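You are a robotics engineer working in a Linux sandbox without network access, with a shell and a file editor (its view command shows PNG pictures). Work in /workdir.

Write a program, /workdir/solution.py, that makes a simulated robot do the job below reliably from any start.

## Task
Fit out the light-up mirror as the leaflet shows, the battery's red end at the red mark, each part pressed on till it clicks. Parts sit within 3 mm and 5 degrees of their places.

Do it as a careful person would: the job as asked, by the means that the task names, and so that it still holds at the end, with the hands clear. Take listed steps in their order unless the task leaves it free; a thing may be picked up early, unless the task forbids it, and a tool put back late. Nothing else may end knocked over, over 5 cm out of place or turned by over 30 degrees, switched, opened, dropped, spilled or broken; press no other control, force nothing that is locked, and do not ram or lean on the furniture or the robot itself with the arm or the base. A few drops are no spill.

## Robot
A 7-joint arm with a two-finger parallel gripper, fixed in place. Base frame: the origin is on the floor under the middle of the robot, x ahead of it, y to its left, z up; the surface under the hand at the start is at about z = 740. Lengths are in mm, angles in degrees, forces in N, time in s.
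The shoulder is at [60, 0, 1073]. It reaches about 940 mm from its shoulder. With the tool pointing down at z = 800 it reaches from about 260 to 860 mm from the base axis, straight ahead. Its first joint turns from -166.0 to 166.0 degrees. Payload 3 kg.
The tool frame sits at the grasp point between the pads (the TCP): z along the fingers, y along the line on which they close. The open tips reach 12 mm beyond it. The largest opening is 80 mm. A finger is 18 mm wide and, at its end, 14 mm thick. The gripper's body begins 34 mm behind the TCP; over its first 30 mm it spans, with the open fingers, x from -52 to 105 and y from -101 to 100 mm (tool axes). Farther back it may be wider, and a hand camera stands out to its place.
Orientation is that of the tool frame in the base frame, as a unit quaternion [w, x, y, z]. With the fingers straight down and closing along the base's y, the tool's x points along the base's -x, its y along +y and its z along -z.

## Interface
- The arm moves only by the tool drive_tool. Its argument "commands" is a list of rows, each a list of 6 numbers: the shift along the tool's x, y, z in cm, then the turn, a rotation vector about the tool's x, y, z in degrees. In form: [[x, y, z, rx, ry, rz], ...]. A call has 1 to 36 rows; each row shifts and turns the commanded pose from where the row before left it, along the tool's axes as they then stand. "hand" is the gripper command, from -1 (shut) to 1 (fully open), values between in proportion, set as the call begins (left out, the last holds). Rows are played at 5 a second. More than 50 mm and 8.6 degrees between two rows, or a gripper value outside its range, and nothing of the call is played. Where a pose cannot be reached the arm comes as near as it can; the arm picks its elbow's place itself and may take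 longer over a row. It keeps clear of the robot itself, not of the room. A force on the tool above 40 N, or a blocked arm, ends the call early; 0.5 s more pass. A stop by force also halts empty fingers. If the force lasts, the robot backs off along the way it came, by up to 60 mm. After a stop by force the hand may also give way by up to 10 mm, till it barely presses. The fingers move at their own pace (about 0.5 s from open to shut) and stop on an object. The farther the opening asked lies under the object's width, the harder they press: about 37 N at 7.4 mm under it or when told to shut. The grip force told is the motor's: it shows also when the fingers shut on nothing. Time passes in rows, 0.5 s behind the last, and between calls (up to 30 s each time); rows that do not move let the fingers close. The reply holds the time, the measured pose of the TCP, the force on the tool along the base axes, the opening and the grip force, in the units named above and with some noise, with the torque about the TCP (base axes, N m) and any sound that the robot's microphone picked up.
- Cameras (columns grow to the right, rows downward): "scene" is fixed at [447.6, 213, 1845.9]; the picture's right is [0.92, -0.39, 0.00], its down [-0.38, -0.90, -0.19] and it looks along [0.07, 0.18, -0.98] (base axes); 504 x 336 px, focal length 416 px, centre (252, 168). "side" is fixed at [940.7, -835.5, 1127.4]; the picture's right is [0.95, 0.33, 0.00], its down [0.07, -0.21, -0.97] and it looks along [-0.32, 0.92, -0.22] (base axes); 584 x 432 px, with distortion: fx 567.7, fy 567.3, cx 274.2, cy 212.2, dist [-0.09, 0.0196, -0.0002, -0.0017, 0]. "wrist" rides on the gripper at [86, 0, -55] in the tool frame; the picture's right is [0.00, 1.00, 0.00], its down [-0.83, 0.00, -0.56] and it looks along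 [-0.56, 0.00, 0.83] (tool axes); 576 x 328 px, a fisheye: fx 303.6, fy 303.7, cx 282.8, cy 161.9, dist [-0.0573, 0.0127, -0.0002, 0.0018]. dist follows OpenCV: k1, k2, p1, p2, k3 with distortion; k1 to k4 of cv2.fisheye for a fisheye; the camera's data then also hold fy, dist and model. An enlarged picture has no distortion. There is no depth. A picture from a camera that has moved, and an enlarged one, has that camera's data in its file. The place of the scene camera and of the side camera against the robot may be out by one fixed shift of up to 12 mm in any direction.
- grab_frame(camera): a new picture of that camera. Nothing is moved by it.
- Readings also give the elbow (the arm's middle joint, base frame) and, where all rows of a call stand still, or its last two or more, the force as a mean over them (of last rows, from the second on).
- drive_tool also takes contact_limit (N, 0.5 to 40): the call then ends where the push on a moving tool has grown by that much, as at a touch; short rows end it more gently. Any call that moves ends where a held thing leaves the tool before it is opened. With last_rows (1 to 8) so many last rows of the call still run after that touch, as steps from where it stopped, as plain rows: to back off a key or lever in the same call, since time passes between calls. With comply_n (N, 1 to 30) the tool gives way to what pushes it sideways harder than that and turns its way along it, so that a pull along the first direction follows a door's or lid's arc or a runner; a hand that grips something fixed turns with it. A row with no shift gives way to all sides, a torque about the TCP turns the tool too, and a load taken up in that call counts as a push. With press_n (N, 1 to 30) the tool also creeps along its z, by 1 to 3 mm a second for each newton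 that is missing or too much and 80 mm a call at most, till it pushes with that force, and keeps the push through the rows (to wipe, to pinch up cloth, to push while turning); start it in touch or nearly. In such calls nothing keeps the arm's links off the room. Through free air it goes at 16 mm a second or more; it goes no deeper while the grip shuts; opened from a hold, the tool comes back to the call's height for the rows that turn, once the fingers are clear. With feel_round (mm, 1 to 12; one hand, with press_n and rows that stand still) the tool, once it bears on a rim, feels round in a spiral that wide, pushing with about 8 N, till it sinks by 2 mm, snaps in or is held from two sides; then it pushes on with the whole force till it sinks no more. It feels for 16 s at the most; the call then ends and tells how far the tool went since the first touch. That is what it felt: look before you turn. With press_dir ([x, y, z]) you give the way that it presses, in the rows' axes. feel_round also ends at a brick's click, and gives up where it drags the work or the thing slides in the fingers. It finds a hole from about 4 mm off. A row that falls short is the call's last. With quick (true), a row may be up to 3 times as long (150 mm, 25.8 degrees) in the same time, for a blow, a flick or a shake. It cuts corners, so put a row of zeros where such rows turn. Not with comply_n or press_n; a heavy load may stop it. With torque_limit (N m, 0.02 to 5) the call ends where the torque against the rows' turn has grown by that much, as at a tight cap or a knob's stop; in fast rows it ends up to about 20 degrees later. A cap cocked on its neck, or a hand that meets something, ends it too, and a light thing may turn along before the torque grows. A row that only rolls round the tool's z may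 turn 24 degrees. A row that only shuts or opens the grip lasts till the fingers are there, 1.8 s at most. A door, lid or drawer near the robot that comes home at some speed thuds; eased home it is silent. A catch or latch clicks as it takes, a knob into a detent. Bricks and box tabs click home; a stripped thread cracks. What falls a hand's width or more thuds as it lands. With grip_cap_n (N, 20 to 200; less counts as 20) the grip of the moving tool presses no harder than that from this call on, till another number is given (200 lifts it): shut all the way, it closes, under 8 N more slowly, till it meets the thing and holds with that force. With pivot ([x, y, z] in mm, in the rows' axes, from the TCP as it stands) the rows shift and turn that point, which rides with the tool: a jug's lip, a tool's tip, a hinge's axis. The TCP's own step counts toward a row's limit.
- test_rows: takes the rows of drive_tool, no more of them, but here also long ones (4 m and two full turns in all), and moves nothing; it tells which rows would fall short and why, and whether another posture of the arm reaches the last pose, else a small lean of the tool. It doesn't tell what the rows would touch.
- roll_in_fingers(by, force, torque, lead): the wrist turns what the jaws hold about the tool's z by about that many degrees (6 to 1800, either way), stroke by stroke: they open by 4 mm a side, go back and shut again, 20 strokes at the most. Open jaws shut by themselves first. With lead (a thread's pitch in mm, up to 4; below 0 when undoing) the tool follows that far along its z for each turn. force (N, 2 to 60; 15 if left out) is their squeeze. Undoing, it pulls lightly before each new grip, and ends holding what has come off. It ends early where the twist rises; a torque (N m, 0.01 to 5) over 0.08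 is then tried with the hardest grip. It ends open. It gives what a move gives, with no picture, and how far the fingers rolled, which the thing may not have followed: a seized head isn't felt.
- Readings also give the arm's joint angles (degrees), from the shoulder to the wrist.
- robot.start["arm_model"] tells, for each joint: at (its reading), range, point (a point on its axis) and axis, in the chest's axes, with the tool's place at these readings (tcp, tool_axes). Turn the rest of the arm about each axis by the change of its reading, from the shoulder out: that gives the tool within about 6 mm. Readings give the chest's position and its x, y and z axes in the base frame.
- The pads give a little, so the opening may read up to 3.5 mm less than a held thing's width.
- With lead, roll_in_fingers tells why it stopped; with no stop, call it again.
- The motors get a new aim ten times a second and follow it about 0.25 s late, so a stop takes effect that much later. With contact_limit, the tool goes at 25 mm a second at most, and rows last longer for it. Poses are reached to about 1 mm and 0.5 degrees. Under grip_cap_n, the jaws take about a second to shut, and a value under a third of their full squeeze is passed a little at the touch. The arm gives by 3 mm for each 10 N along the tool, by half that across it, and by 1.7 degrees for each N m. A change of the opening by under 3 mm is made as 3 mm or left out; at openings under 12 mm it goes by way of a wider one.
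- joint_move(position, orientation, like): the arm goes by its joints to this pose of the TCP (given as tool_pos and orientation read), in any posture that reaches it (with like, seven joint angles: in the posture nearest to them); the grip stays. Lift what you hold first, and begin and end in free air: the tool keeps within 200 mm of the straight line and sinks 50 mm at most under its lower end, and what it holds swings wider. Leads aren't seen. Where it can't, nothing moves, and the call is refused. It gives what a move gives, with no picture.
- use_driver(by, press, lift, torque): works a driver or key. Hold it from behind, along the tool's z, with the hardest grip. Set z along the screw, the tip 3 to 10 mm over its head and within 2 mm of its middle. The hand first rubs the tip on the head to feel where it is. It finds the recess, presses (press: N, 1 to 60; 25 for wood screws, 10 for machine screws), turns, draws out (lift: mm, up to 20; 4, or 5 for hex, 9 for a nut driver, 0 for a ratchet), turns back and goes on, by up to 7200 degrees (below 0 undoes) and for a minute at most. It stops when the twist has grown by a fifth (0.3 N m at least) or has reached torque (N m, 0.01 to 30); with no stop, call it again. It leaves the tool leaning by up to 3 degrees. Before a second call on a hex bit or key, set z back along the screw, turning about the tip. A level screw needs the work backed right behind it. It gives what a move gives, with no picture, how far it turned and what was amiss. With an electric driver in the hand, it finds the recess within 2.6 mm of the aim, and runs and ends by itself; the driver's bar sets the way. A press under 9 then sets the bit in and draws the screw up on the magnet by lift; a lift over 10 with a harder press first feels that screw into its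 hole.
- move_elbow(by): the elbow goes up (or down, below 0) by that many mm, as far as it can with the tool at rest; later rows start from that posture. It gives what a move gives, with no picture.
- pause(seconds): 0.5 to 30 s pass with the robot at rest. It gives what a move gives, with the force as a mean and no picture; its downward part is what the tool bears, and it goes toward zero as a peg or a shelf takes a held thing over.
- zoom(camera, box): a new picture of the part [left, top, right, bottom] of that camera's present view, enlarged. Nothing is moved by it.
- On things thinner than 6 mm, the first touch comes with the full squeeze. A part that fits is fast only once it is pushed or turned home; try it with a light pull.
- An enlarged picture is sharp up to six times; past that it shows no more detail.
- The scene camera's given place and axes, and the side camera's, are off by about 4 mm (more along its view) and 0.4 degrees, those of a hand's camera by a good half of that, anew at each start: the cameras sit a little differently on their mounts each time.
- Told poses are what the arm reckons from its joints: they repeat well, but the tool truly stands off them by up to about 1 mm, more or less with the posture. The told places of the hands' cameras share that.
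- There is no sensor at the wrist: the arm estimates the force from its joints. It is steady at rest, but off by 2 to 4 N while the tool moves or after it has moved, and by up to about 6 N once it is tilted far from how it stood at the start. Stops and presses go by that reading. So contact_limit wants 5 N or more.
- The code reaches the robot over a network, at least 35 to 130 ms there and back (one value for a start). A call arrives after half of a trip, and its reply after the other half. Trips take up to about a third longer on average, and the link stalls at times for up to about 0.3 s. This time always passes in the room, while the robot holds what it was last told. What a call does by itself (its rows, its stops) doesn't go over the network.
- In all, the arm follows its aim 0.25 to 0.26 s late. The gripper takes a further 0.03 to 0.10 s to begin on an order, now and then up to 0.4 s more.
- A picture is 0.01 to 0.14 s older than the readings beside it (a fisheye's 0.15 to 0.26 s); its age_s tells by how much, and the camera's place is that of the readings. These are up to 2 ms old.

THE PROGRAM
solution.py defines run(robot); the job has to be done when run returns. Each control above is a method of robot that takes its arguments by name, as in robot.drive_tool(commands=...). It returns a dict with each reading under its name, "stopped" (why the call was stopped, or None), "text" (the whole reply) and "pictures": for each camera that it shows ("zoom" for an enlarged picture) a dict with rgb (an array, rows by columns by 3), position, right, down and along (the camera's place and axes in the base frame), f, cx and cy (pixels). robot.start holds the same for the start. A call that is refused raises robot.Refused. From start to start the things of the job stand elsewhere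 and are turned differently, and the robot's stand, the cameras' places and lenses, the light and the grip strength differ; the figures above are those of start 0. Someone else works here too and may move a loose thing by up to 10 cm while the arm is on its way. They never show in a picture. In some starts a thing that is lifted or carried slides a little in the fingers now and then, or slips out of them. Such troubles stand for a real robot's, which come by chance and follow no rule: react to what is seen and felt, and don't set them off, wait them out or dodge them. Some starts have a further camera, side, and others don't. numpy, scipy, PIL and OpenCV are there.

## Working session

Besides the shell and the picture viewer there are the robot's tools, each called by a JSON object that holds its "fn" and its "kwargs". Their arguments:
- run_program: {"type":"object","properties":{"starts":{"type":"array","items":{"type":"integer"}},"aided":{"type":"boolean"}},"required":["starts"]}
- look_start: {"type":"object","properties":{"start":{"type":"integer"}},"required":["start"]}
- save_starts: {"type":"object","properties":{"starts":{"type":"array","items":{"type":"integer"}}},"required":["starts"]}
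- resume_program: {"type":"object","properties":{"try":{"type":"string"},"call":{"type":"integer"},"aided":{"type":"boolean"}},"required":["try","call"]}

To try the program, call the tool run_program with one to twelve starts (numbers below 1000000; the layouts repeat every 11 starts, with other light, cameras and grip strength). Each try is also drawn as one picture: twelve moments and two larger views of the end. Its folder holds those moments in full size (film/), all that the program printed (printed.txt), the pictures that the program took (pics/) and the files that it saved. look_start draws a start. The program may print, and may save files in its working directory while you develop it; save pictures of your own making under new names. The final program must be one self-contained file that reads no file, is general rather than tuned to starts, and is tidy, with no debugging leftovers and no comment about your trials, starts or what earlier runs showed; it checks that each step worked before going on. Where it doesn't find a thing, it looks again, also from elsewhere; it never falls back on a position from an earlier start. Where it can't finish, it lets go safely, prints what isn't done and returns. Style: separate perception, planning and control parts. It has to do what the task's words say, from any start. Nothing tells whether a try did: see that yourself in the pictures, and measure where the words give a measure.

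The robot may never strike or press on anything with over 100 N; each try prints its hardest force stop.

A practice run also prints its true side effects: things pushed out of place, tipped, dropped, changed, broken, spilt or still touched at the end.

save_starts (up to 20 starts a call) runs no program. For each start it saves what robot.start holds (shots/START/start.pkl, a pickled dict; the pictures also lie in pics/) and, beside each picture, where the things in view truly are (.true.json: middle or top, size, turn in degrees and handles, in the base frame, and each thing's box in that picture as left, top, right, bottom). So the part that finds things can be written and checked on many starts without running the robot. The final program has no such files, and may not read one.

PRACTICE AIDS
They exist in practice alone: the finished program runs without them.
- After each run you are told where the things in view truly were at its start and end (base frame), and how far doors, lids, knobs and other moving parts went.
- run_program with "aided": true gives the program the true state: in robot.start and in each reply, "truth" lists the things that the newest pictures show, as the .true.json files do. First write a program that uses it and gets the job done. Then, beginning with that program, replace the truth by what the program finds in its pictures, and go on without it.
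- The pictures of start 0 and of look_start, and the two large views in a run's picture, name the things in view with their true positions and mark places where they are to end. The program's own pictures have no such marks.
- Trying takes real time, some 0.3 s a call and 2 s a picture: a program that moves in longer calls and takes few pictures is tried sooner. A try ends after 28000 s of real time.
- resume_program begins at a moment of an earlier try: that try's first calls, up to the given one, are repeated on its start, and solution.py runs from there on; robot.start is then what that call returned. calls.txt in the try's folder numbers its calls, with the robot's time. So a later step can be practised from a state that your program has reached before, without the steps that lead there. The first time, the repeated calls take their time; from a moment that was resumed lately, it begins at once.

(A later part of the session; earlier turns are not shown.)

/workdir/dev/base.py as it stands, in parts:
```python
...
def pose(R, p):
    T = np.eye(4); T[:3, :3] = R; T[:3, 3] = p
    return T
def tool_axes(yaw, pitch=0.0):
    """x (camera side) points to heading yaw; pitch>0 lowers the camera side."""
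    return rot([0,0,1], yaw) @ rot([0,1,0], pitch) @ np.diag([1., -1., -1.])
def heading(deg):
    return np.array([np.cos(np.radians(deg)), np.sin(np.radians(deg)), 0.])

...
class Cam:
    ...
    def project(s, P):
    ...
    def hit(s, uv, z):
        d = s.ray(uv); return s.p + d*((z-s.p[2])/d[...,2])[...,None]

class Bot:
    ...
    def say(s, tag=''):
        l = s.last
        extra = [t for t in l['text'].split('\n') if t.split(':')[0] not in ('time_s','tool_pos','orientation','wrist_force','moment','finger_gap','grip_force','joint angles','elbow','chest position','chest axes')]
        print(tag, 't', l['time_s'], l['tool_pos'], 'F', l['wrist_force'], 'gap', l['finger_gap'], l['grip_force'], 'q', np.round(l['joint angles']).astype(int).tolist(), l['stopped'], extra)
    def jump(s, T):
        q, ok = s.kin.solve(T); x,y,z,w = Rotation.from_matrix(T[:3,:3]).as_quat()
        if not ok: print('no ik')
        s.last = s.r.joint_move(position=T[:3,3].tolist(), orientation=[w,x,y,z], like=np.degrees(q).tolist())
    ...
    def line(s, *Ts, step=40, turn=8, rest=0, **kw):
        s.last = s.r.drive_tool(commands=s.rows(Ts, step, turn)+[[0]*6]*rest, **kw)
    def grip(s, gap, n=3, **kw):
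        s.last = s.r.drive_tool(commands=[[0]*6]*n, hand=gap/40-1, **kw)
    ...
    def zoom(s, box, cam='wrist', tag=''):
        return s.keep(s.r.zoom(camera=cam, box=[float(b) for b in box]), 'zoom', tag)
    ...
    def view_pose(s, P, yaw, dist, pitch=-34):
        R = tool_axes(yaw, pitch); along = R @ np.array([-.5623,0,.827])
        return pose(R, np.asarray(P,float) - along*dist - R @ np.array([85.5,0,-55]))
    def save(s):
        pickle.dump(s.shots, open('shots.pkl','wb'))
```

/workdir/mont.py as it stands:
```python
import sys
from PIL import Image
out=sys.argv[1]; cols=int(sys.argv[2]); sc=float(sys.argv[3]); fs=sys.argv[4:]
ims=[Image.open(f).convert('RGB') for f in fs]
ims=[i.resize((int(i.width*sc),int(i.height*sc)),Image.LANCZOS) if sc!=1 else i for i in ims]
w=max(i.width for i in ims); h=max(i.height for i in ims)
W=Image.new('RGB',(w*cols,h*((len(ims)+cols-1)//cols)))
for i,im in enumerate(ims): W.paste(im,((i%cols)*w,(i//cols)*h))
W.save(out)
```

```bash
cd /workdir/runs/005_start0; head -c 1500 printed.txt; ls . pics; python3 /workdir/mont.py /workdir/m1.png 2 1.2 $(ls pics/*wrist.png | sed -n '2,3p;6,7p') pics/*zoom.png
```

```text
view t 3.3 [526.0, 375.9, 1002.6] F [-5.0, 2.8, -0.8] gap 80.0 0.1 q [36, 34, -1, 77, 9, 101, 15] None []
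pause t 4.4 [526.0, 375.9, 1002.7] F [-5.0, 2.8, -0.8] gap 80.0 0.1 q [36, 34, -1, 77, 9, 101, 15] None ['mean force: [-5.01, 2.78, -0.82]']
view t 7.5 [477.3, 398.7, 1002.8] F [-2.3, 2.1, -0.3] gap 80.0 0.1 q [50, 19, 2, 103, -29, 79, -46] None []
pause t 8.6 [477.3, 398.7, 1002.9] F [-2.6, 2.2, -0.2] gap 80.0 0.0 q [50, 19, 2, 103, -29, 79, -46] None ['mean force: [-2.57, 2.24, -0.24]']
view t 11.2 [453.6, 348.5, 1003.1] F [-2.0, 0.9, -0.8] gap 80.0 0.1 q [38, -6, 0, 145, -53, 12, -113] None []
pause t 12.3 [453.7, 348.6, 1003.0] F [-2.3, 0.3, -0.6] gap 80.0 0.0 q [38, -6, 0, 145, -53, 12, -113] None ['mean force: [-2.3, 0.32, -0.55]']
view t 17.4 [503.2, 325.4, 1002.5] F [-2.0, 1.5, -0.4] gap 80.0 0.1 q [29, 4, -1, 127, 44, 52, 70] None []
pause t 18.5 [503.2, 325.3, 1002.3] F [-2.0, 1.6, -0.4] gap 80.0 0.1 q [29, 4, -1, 127, 44, 52, 69] None ['mean force: [-1.96, 1.52, -0.44]']
line t 21.5 [526.6, 375.4, 922.6] F [-3.4, 1.6, -2.1] gap 80.0 0.1 q [35, 39, 0, 82, 9, 92, 14] None ["joints allow a turn about the tool's z of: [110.0, -260.0]"]
dict_keys([])
line t 22.2 [526.5, 375.6, 922.7] F [-3.3, 1.2, -1.9] gap 80.0 0.1 q [36, 39, 0, 81, 8, 93, 14] None ["joints allow a turn about the tool's z of: [110.0, -260.0]"]
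dict_keys([])
line t 23.0 [527.7, 375.0, 922.8] F [-4.0, 0.8, -1.9] gap 80.0 0.1 q [35, 39, 0, 81, 9, 92, 13] None ["joints allow a turn about the tool's z o.:
calls.txt
film
film.png
pics
printed.txt
shots.pkl
solution.py

pics:
000_scene.json
000_scene.png
000_side.json
000_side.png
000_wrist.json
000_wrist.png
003_wrist.json
003_wrist.png
007_wrist.json
007_wrist.png
010_wrist.json
010_wrist.png
014_wrist.json
014_wrist.png
022_wrist.json
022_wrist.png
025_wrist.json
025_wrist.png
026_zoom.json
026_zoom.png
```

View /workdir/m1.png

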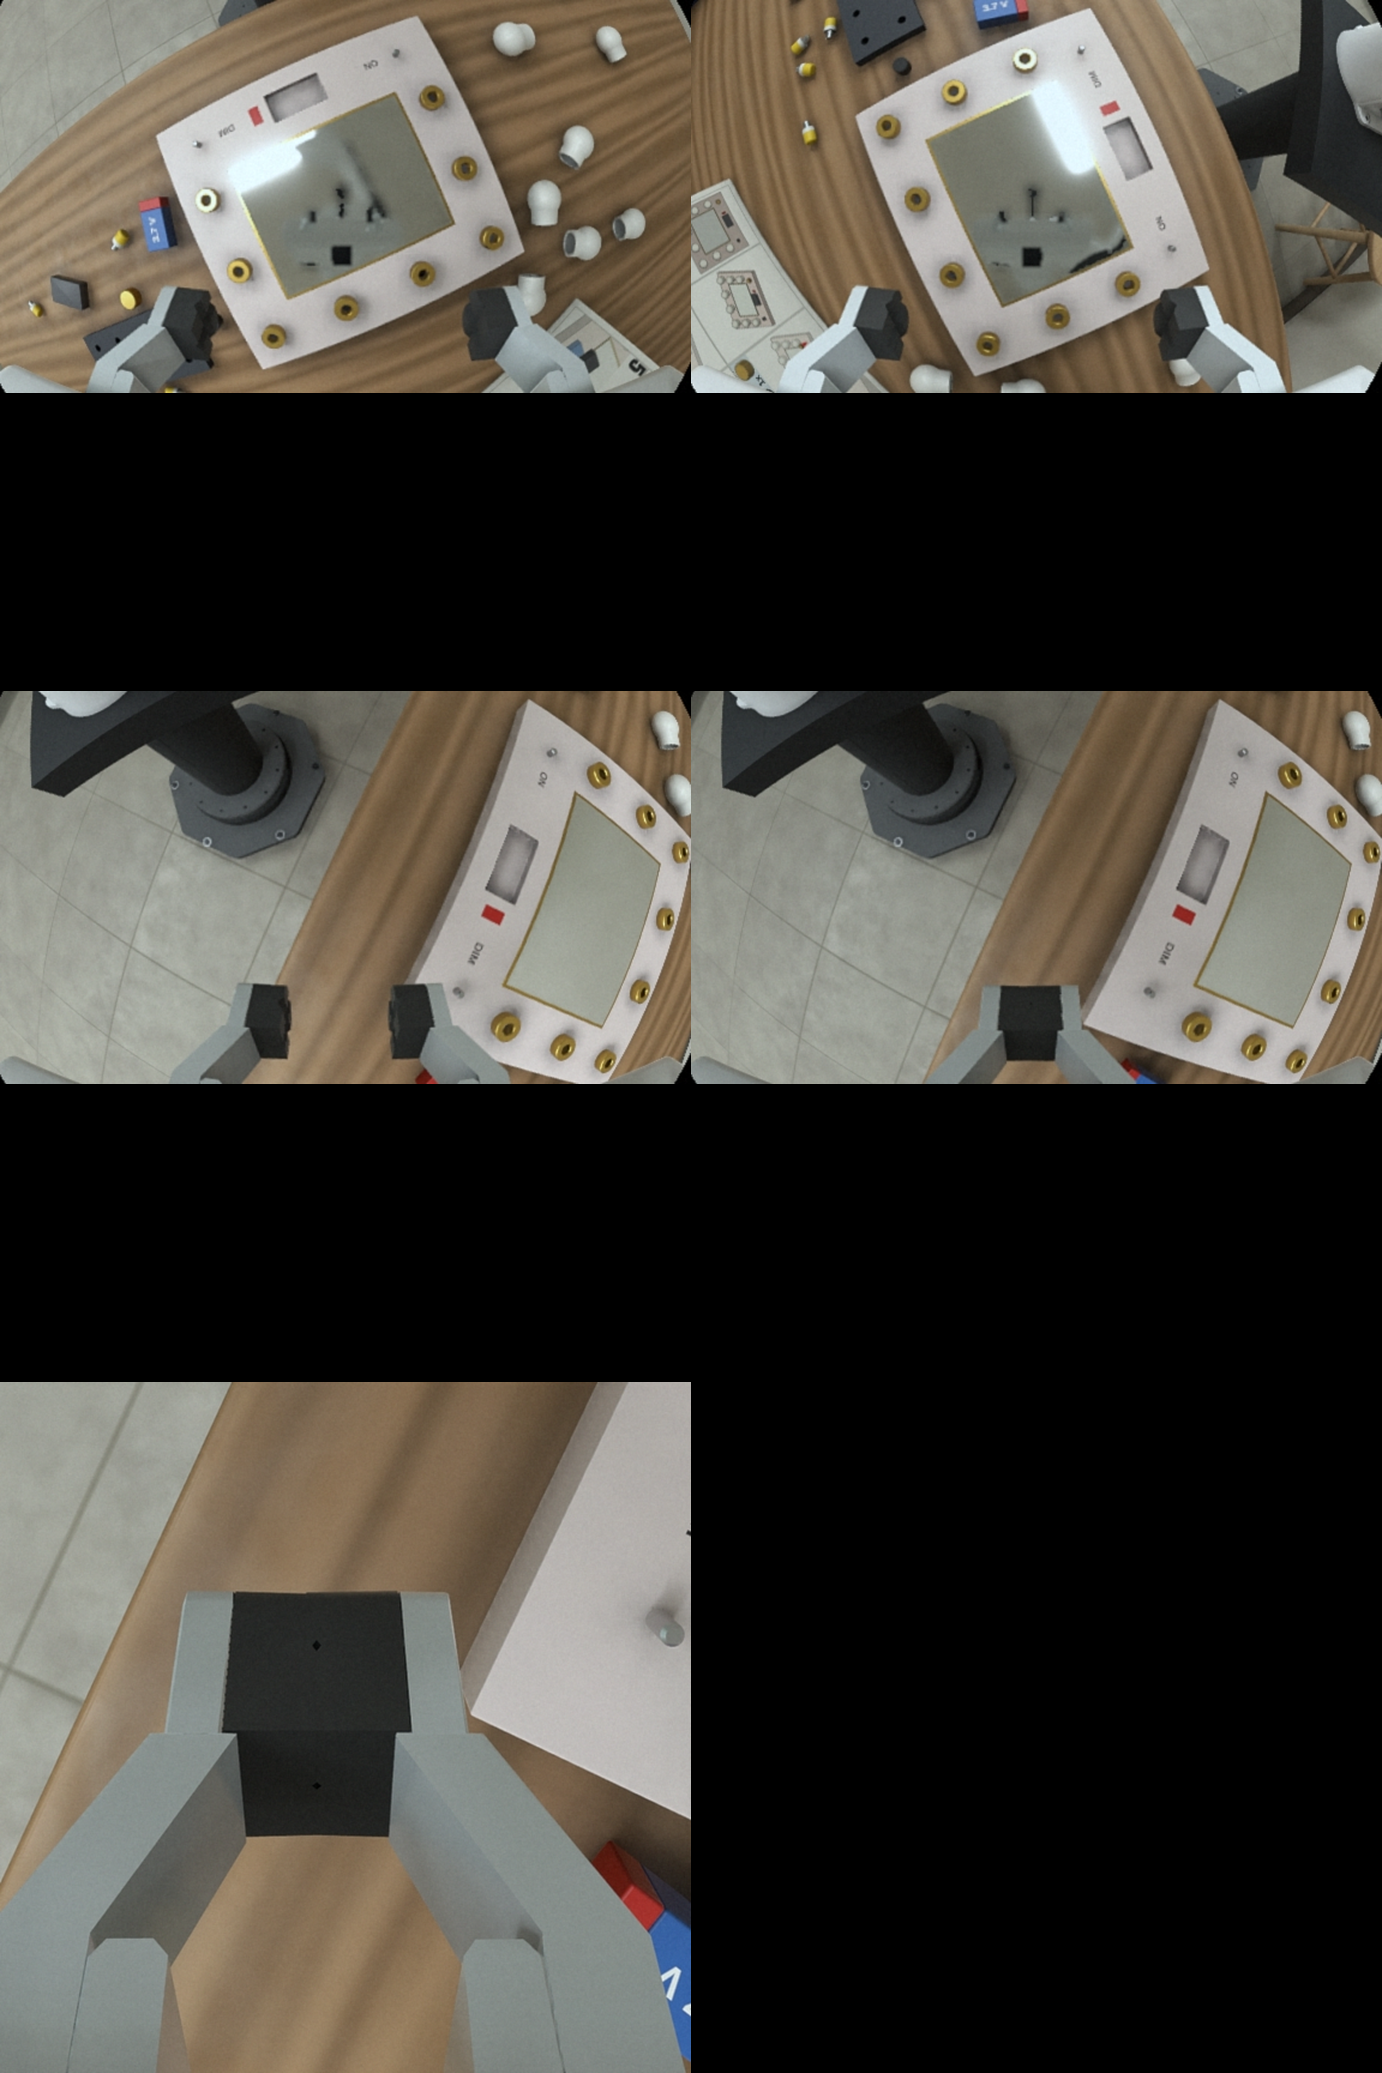

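```bash
cd /workdir && cat > dev/e2.py <<'E'
def run(robot):
    b = Bot(robot)
    sc = Cam(robot.start['pictures']['scene'])
    items = dict(socket=((277,220),775), bay=((229,225),766), on=((190,208),770), dim=((265,239),770), battery=((303,233),748), cover=((372,252),748), knob=((340,223),748), button=((315,189),748), lamp=((324,244),748), globe=((145,180),758), rack=((356,205),750))
    for n,(uv,z) in items.items():
        P = sc.hit(uv,z); print(n,P.round())
        for yaw,pitch,dist in ((200,-34,170),(200 if n not in('on','dim','bay') else 225,10,170),(110,-5,170)):
            T = b.view_pose(P,yaw,dist,pitch)
            b.jump(T) if (yaw==200 and pitch==-34) or yaw==110 else b.line(T)
            b.last = robot.pause(seconds=0.5)
            u,v=282.8,161.9; a=70 if n!='rack' else 150
            b.zoom([u-a,v-a,u+a,v+a],tag=n)
        b.line(b.T+np.pad([[0],[0],[60]],((0,1),(3,0))))
    b.save()
E
cat dev/base.py dev/e2.py > solution.py; cat > mont.py <<'E'
import sys
from PIL import Image
out=sys.argv[1]; cols=int(sys.argv[2]); sc=float(sys.argv[3]); fs=sys.argv[4:]
ims=[Image.open(f).convert('RGB') for f in fs]
ims=[i.resize((int(i.width*sc),int(i.height*sc)),Image.LANCZOS) if sc!=1 else i for i in ims]
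rows=[ims[i:i+cols] for i in range(0,len(ims),cols)]
W=Image.new('RGB',(max(sum(i.width for i in r) for r in rows),sum(max(i.height for i in r) for r in rows)))
y=0
for r in rows:
    x=0
    for i in r: W.paste(i,(x,y)); x+=i.width
    y+=max(i.height for i in r)
W.save(out)
E
```

```text
(no output)
```

{"fn": "run_program", "kwargs": {"starts": [0]}}

```text
start 0: the program crashed; ended at 62 s after 51 calls; force stops 0; side effects: none; picture: runs/006_start0/film.png
truly, at the start (base frame, mm): mirror frame middle [490.0, 362.0, 759.0], turned -45.0 degrees; plug-in lamp middle [826.0, 284.0, 748.0], turned -123.0 degrees; frosted globe middle [182.0, 628.0, 758.0], turned -36.0 degrees; plug-in lamp middle [799.0, 314.0, 748.0], turned 9.0 degrees; frosted globe middle [448.0, 645.0, 758.0], turned -162.0 degrees; plug-in lamp middle [789.0, 258.0, 748.0], turned 116.0 degrees; frosted globe middle [424.0, 569.0, 758.0], turned -65.0 degrees; plug-in lamp middle [875.0, 145.0, 748.0], turned 33.0 degrees; frosted globe middle [264.0, 482.0, 758.0], turned 39.0 degrees; plug-in lamp middle [628.0, 143.0, 748.0], turned -24.0 degrees; frosted globe middle [118.0, 519.0, 758.0], turned -45.0 degrees; plug-in lamp middle [756.0, 383.0, 748.0], turned -46.0 degrees; frosted globe middle [525.0, 593.0, 758.0], turned 107.0 degrees; plug-in lamp middle [800.0, 0.0, 748.0], turned -99.0 degrees; frosted globe middle [347.0, 595.0, 758.0], turned -106.0 degrees; plug-in lamp middle [886.0, 214.0, 748.0], turned 39.0 degrees
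truly, at the end (base frame, mm): mirror frame middle [490.0, 362.0, 759.0], turned -45.0 degrees; plug-in lamp middle [826.0, 284.0, 748.0], turned -123.0 degrees; frosted globe middle [182.0, 628.0, 758.0], turned -36.0 degrees; plug-in lamp middle [799.0, 314.0, 748.0], turned 9.0 degrees; frosted globe middle [448.0, 645.0, 758.0], turned -162.0 degrees; plug-in lamp middle [789.0, 258.0, 748.0], turned 116.0 degrees; frosted globe middle [424.0, 569.0, 758.0], turned -65.0 degrees; plug-in lamp middle [875.0, 145.0, 748.0], turned 33.0 degrees; frosted globe middle [264.0, 482.0, 758.0], turned 39.0 degrees; plug-in lamp middle [628.0, 143.0, 748.0], turned -24.0 degrees; frosted globe middle [118.0, 519.0, 758.0], turned -45.0 degrees; plug-in lamp middle [756.0, 383.0, 748.0], turned -46.0 degrees; frosted globe middle [525.0, 593.0, 758.0], turned 107.0 degrees; plug-in lamp middle [800.0, 0.0, 748.0], turned -99.0 degrees; frosted globe middle [347.0, 595.0, 758.0], turned -106.0 degrees; plug-in lamp middle [886.0, 214.0, 748.0], turned 39.0 degrees
socket [536. 257. 775.]
bay [417. 293. 766.]
on [341. 373. 770.]
dim [488. 225. 770.]
battery [587. 200. 748.]
cover [731.  86. 748.]
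no ik
Traceback (most recent call last):
  File "solution.py", line 138, in run
    b.jump(T) if (yaw==200 and pitch==-34) or yaw==110 else b.line(T)
    ~~~~~~^^^
  File "solution.py", line 100, in jump
    s.last = s.r.joint_move(position=T[:3,3].tolist(), orientation=[w,x,y,z], like=np.degrees(q).tolist())
             ~~~~~~~~~~~~~~^^^^^^^^^^^^^^^^^^^^^^^^^^^^^^^^^^^^^^^^^^^^^^^^^^^^^^^^^^^^^^^^^^^^^^^^^^^^^^^
Refused: it found no way there; nothing moved
```

```bash
cd /workdir; ls runs runs/006_start0/pics | head -80; python3 mont.py m1.png 3 0.75 $(ls runs/006_start0/pics/*zoom.png | head -15)
```

```text
runs:
002_start1
003_start0
004_start0
005_start0
006_start0

runs/006_start0/pics:
000_scene.json
000_scene.png
000_side.json
000_side.png
000_wrist.json
000_wrist.png
003_zoom.json
003_zoom.png
007_zoom.json
007_zoom.png
010_zoom.json
010_zoom.png
015_zoom.json
015_zoom.png
019_zoom.json
019_zoom.png
023_zoom.json
023_zoom.png
028_zoom.json
028_zoom.png
031_zoom.json
031_zoom.png
035_zoom.json
035_zoom.png
040_zoom.json
040_zoom.png
043_zoom.json
043_zoom.png
047_zoom.json
047_zoom.png
052_zoom.json
052_zoom.png
055_zoom.json
055_zoom.png
059_zoom.json
059_zoom.png
```

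View /workdir/m1.png

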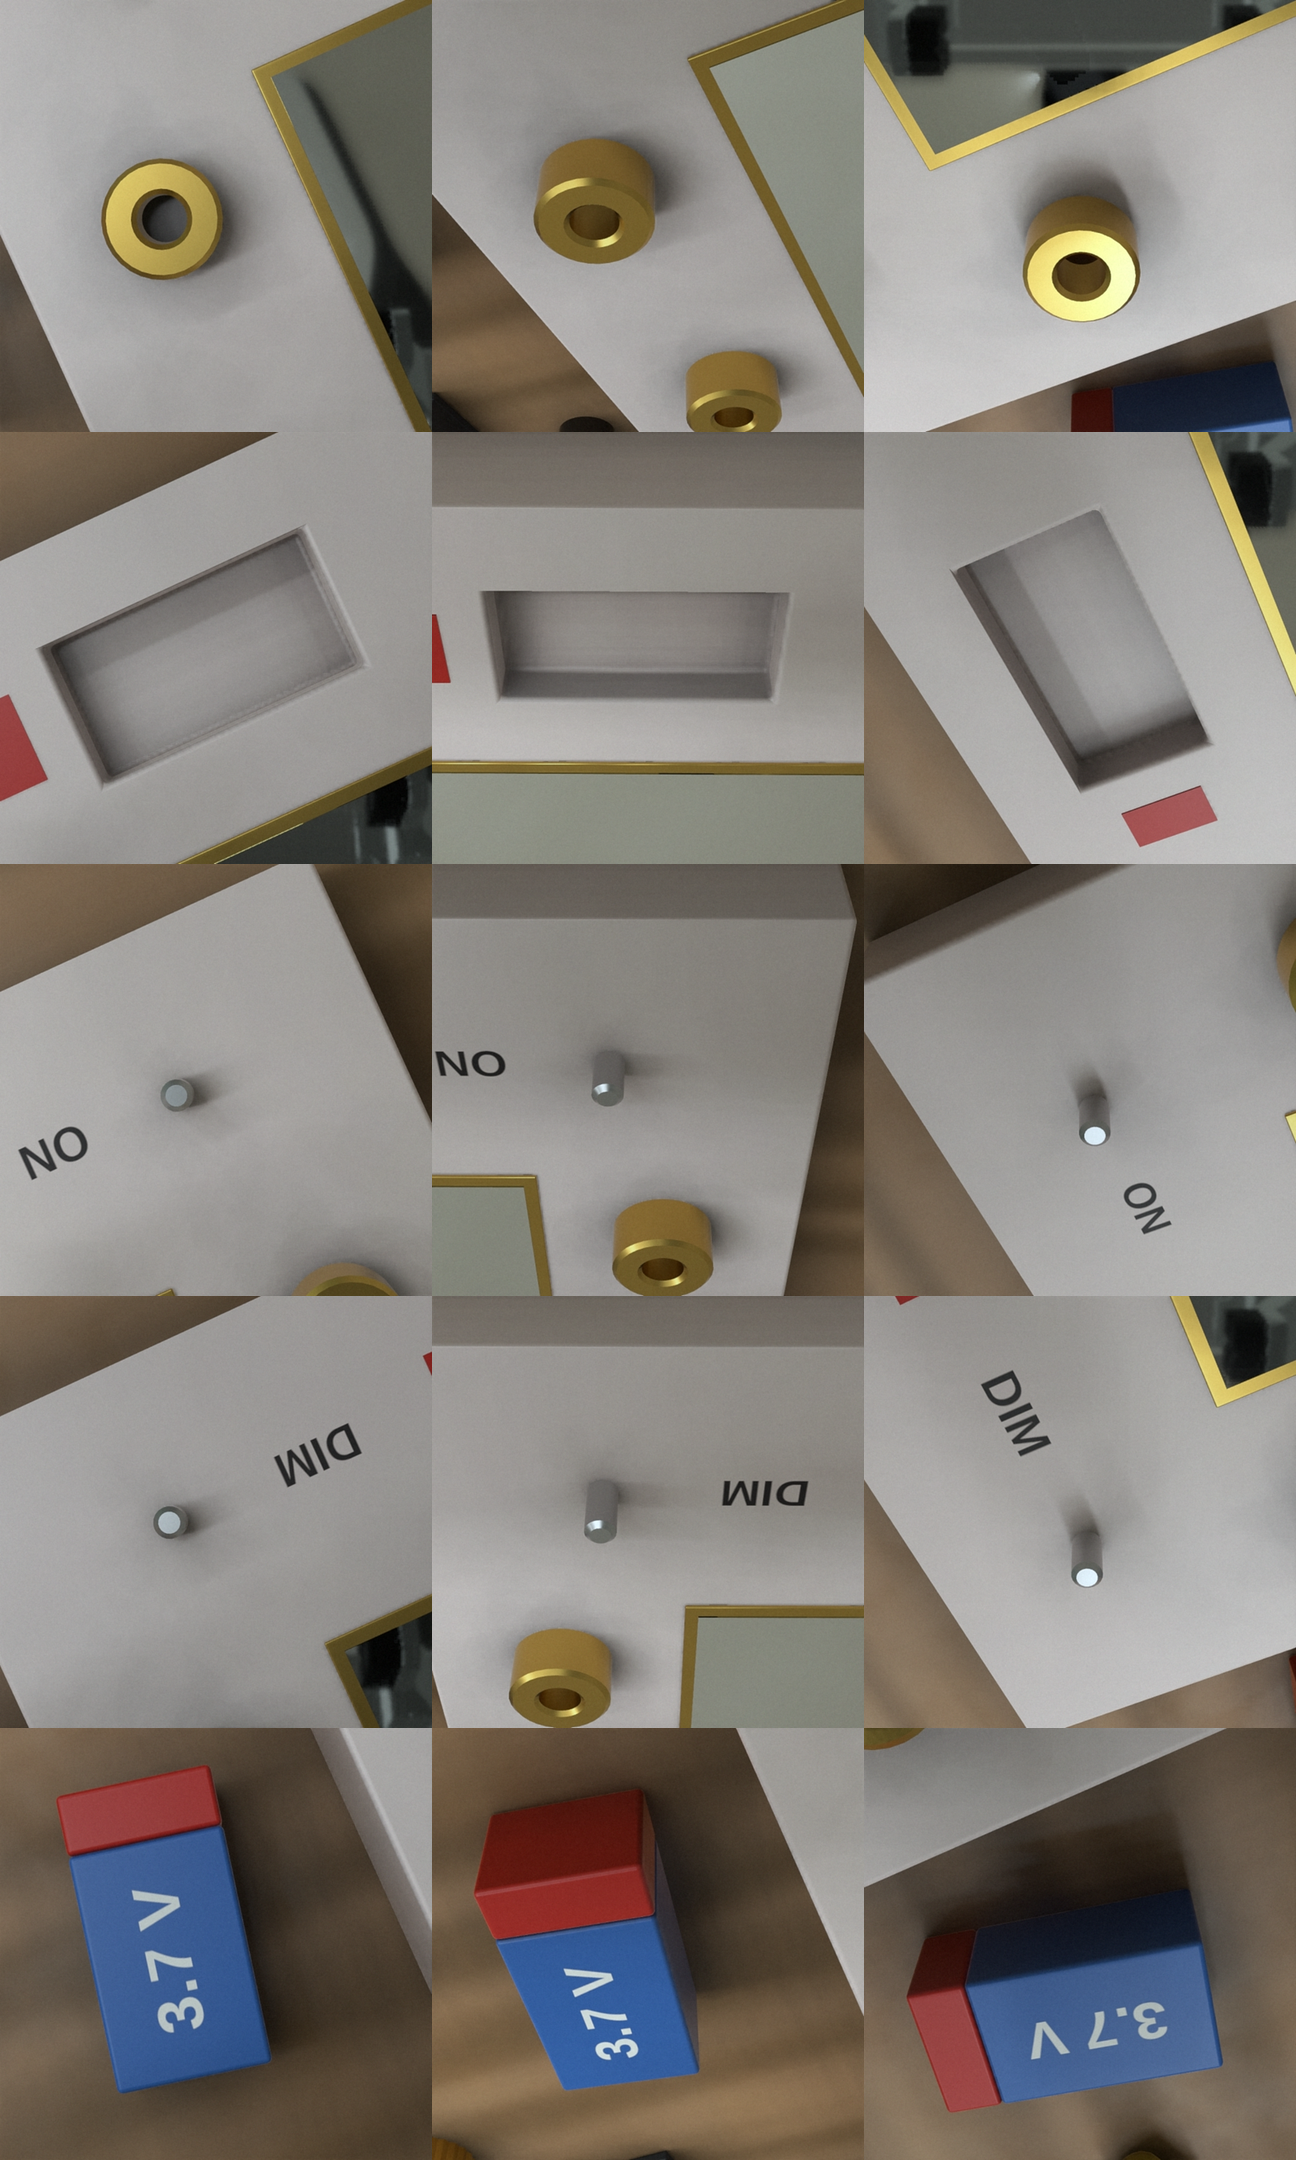

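```bash
cd /workdir && cat > dev/e2.py <<'E'
def run(robot):
    b = Bot(robot)
    sc = Cam(robot.start['pictures']['scene'])
    items = dict(cover=((372,252),748), knob=((340,223),748), button=((315,189),748), lamp=((324,244),748), globe=((145,180),758), rack=((356,205),750))
    for n,(uv,z) in items.items():
        P = sc.hit(uv,z); print(n,P.round())
        for yaw,pitch,dist in ((20,-34,170),(100,20,170),(190,20,170)):
            T = b.view_pose(P,yaw,dist,pitch)
            try: b.jump(T)
            except robot.Refused: continue
            b.last = robot.pause(seconds=0.5)
            u,v=282.8,161.9; a=60 if n!='rack' else 150
            b.zoom([u-a,v-a,u+a,v+a],tag=n)
        b.line(b.T+np.pad([[0],[0],[60]],((0,1),(3,0))))
    b.save()
    b.grip(0)
    for n,P in dict(table=[560,90,740], frame=[454,258,766], mirror=[490,362,766], socket=[536,257,778], rack=[*sc.hit((356,205),750)]).items():
        P=np.array(P,float)
        b.jump(pose(tool_axes(200),P+[0,0,90]))
        b.line(pose(tool_axes(200),P+[0,0,25]))
        b.say(n)
        b.line(pose(tool_axes(200),P+[0,0,-5]),step=1,contact_limit=5); b.say('  touch')
        b.line(pose(tool_axes(200),P+[0,0,90]))
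E
cat dev/base.py dev/e2.py > solution.py
```

```text
(no output)
```

{"fn": "run_program", "kwargs": {"starts": [0]}}

```text
start 0: the program ran to its end; ended at 146 s after 81 calls; force stops 0; side effects: none; picture: runs/007_start0/film.png
truly, at the start (base frame, mm): mirror frame middle [490.0, 362.0, 759.0], turned -45.0 degrees; plug-in lamp middle [826.0, 284.0, 748.0], turned -123.0 degrees; frosted globe middle [182.0, 628.0, 758.0], turned -36.0 degrees; plug-in lamp middle [799.0, 314.0, 748.0], turned 9.0 degrees; frosted globe middle [448.0, 645.0, 758.0], turned -162.0 degrees; plug-in lamp middle [789.0, 258.0, 748.0], turned 116.0 degrees; frosted globe middle [424.0, 569.0, 758.0], turned -65.0 degrees; plug-in lamp middle [875.0, 145.0, 748.0], turned 33.0 degrees; frosted globe middle [264.0, 482.0, 758.0], turned 39.0 degrees; plug-in lamp middle [628.0, 143.0, 748.0], turned -24.0 degrees; frosted globe middle [118.0, 519.0, 758.0], turned -45.0 degrees; plug-in lamp middle [756.0, 383.0, 748.0], turned -46.0 degrees; frosted globe middle [525.0, 593.0, 758.0], turned 107.0 degrees; plug-in lamp middle [800.0, 0.0, 748.0], turned -99.0 degrees; frosted globe middle [347.0, 595.0, 758.0], turned -106.0 degrees; plug-in lamp middle [886.0, 214.0, 748.0], turned 39.0 degrees
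truly, at the end (base frame, mm): mirror frame middle [490.0, 362.0, 759.0], turned -45.0 degrees; plug-in lamp middle [826.0, 284.0, 748.0], turned -123.0 degrees; frosted globe middle [182.0, 628.0, 758.0], turned -36.0 degrees; plug-in lamp middle [799.0, 314.0, 748.0], turned 9.0 degrees; frosted globe middle [448.0, 645.0, 758.0], turned -162.0 degrees; plug-in lamp middle [789.0, 258.0, 748.0], turned 116.0 degrees; frosted globe middle [424.0, 569.0, 758.0], turned -65.0 degrees; plug-in lamp middle [875.0, 145.0, 748.0], turned 33.0 degrees; frosted globe middle [264.0, 482.0, 758.0], turned 39.0 degrees; plug-in lamp middle [628.0, 143.0, 748.0], turned -24.0 degrees; frosted globe middle [118.0, 519.0, 758.0], turned -45.0 degrees; plug-in lamp middle [756.0, 383.0, 748.0], turned -46.0 degrees; frosted globe middle [525.0, 593.0, 758.0], turned 107.0 degrees; plug-in lamp middle [800.0, 0.0, 748.0], turned -99.0 degrees; frosted globe middle [347.0, 595.0, 758.0], turned -106.0 degrees; plug-in lamp middle [886.0, 214.0, 748.0], turned 39.0 degrees
4] F [-1.7, -0.4, 0.9] gap 0.0 28.9 q [33, 21, 0, 142, 0, 17, 14] None ["joints allow a turn about the tool's z of: [150.0, -270.0]"]
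  touch t 123.7 [453.8, 258.1, 778.0] F [-1.6, 1.0, -0.6] gap 0.0 28.1 q [33, 23, 0, 141, 0, 16, 14] stopped in row 15: the force on the tool changed by as much as was asked; the commanded pose now lies on the row's line, as far along as the tool got ["joints allow a turn about the tool's z of: [150.0, -270.0]", "stopped in row 15: the force on the tool changed by as much as was asked; the commanded pose now lies on the row's line, as far along as the tool got"]
mirror t 127.2 [489.7, 361.8, 791.0] F [0.2, 0.1, 0.8] gap 0.0 28.6 q [39, 30, 1, 124, -1, 26, 21] None ["joints allow a turn about the tool's z of: [140.0, -270.0]"]
  touch t 131.1 [490.1, 362.0, 778.2] F [-2.1, 1.1, 0.8] gap 0.0 28.4 q [39, 32, 1, 123, -1, 25, 21] stopped in row 16: the force on the tool changed by as much as was asked; the commanded pose now lies on the row's line, as far along as the tool got ["joints allow a turn about the tool's z of: [140.0, -270.0]", "stopped in row 16: the force on the tool changed by as much as was asked; the commanded pose now lies on the row's line, as far along as the tool got"]
socket t 134.3 [536.5, 257.5, 803.6] F [-2.0, 0.6, 0.2] gap 0.0 28.9 q [29, 26, -1, 128, 1, 26, 8] None ["joints allow a turn about the tool's z of: [150.0, -260.0]"]
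  touch t 138.0 [535.9, 257.4, 789.9] F [-1.9, 0.4, 0.5] gap 0.0 28.3 q [29, 28, -1, 128, 1, 24, 8] stopped in row 16: the force on the tool changed by as much as was asked; the commanded pose now lies on the row's line, as far along as the tool got ["joints allow a turn about the tool's z of: [150.0, -260.0]", "stopped in row 16: the force on the tool changed by as much as was asked; the commanded pose now lies on the row's line, as far along as the tool got"]
rack t 142.2 [744.9, 212.5, 775.0] F [-1.3, 0.6, -0.6] gap 0.0 27.9 q [18, 53, -1, 83, 2, 44, -4] None ["joints allow a turn about the tool's z of: [140.0, -230.0]"]
  touch t 144.7 [745.4, 212.3, 767.0] F [-2.0, 2.9, 1.1] gap 0.0 29.0 q [18, 54, -1, 82, 2, 44, -4] stopped in row 10: the force on the tool changed by as much as was asked; the commanded pose now lies on the row's line, as far along as the tool got ["joints allow a turn about the tool's z of: [140.0, -230.0]", "stopped in row 10: the force on the tool changed by as much as was asked; the commanded pose now lies on the row's line, as far along as the tool got"]
```

```bash
cd /workdir; grep -A1 '^table' runs/007_start0/printed.txt | cut -c1-90;  head -12 runs/007_start0/printed.txt | cut -c1-60; python3 mont.py m1.png 6 0.5 $(ls runs/007_start0/pics/*zoom.png)
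sed -i "s/'chest position','chest axes')\]/'chest position','chest axes') and not t.startswith(('joints allow','stopped in'))]/; s/tolist(), l\['stopped'\], extra/tolist(), (l['stopped'] or '')[:50], extra/" dev/base.py
```

```text
table t 111.3 [560.2, 90.5, 765.3] F [-1.4, 0.9, -0.5] gap 0.0 28.2 q [11, 28, 0, 134, 1, 
  touch t 115.1 [559.3, 90.5, 752.1] F [-3.3, 0.5, -0.5] gap 0.0 28.4 q [11, 30, 0, 133, 1
cover [731.  86. 748.]
knob [687. 186. 748.]
button [664. 294. 748.]
lamp [625. 153. 748.]
globe [257. 490. 758.]
rack [745. 213. 750.]
table t 111.3 [560.2, 90.5, 765.3] F [-1.4, 0.9, -0.5] gap 0
  touch t 115.1 [559.3, 90.5, 752.1] F [-3.3, 0.5, -0.5] gap
frame t 120.0 [453.7, 258.1, 790.4] F [-1.7, -0.4, 0.9] gap 
  touch t 123.7 [453.8, 258.1, 778.0] F [-1.6, 1.0, -0.6] ga
mirror t 127.2 [489.7, 361.8, 791.0] F [0.2, 0.1, 0.8] gap 0
  touch t 131.1 [490.1, 362.0, 778.2] F [-2.1, 1.1, 0.8] gap
```

View /workdir/m1.png

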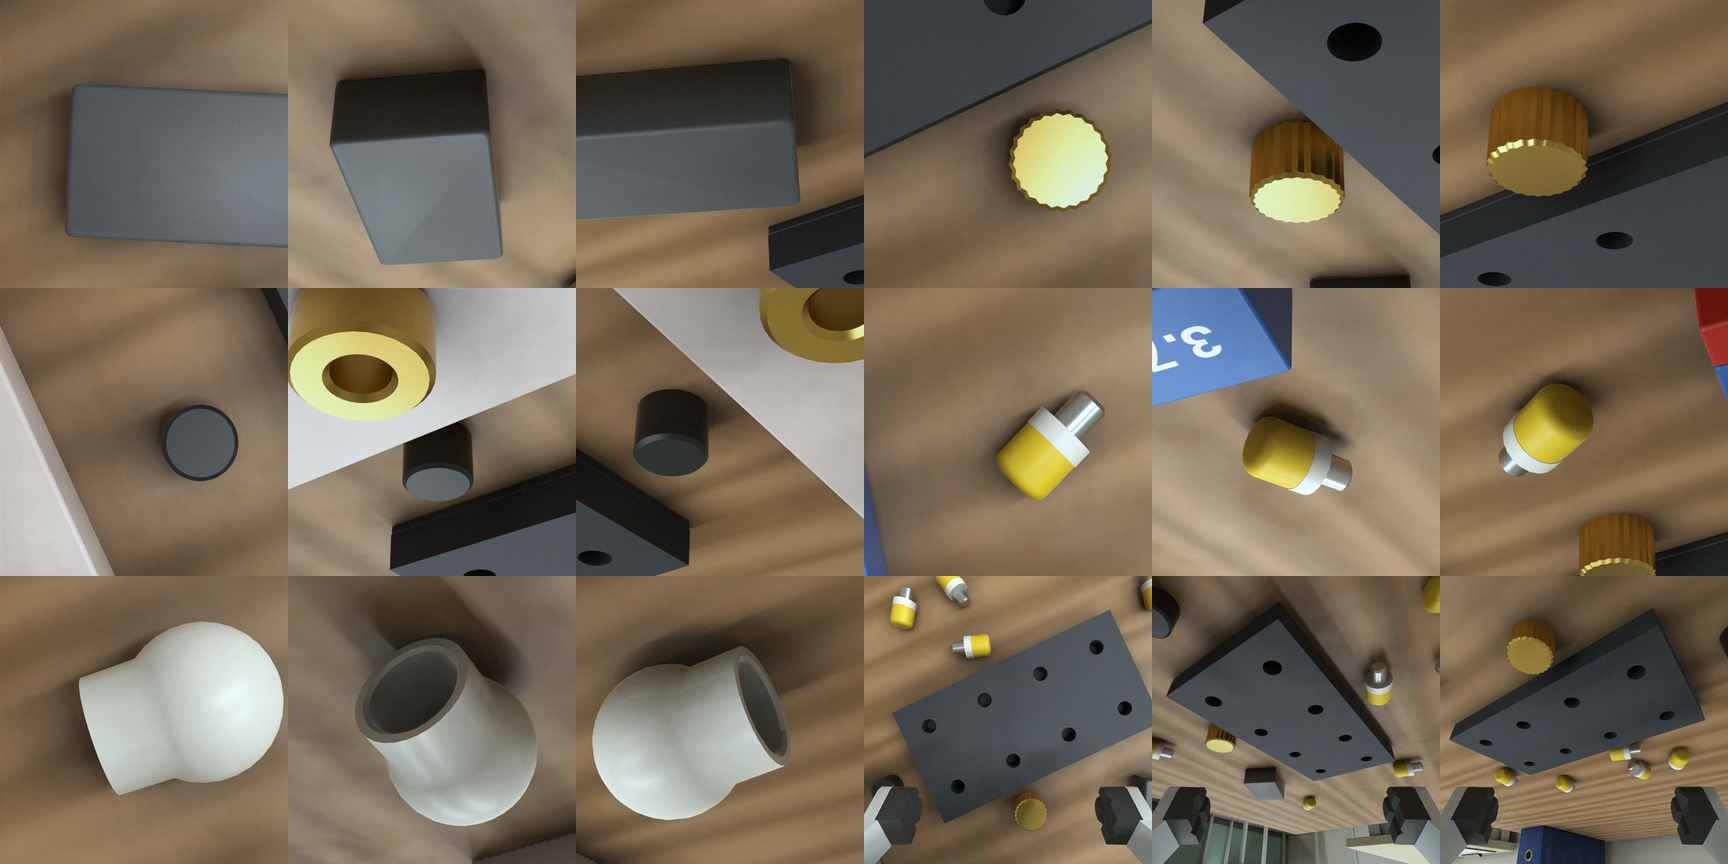

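```bash
cd /workdir && cat > dev/tools.py <<'E'
import sys, json, glob, os
sys.path.insert(0,'/workdir/dev')
from base import *
def load(png):
    d=json.load(open(png[:-4]+'.json')); d['rgb']=cv2.imread(png)[...,::-1].copy(); return d
def ortho(c,O,eu,ev,hw,hh,s):
    u=np.arange(-hw,hw+1e-6,1/s); v=np.arange(hh,-hh-1e-6,-1/s)
    P=np.asarray(O,float)+u[None,:,None]*eu+v[:,None,None]*ev
    uv=c.project(P).astype(np.float32)-0.5
    return cv2.remap(c.rgb,uv[...,0],uv[...,1],cv2.INTER_LINEAR)
def save(f,im): cv2.imwrite(f,np.ascontiguousarray(im[...,::-1]))
E
cat > dev/m1.py <<'E'
from tools import *
from scipy.optimize import least_squares
S=pickle.load(open('runs/005_start0/shots.pkl','rb'))[:4]
eu,ev=heading(-45),heading(45); O=np.array([490,362,766.])
ims=[ortho(Cam(s['pic']),O,eu,ev,160,145,2.5) for s in S[:2]]
for im in ims:
    for k in range(-150,151,50):
        cv2.line(im,(int((160+k)*2.5),0),(int((160+k)*2.5),2000),(0,255,0),1); cv2.line(im,(0,int((145+k)*2.5)),(2000,int((145+k)*2.5)),(0,255,0),1)
save('m1.png',np.hstack(ims))
E
python3 dev/m1.py
```

```text
(no output)
```

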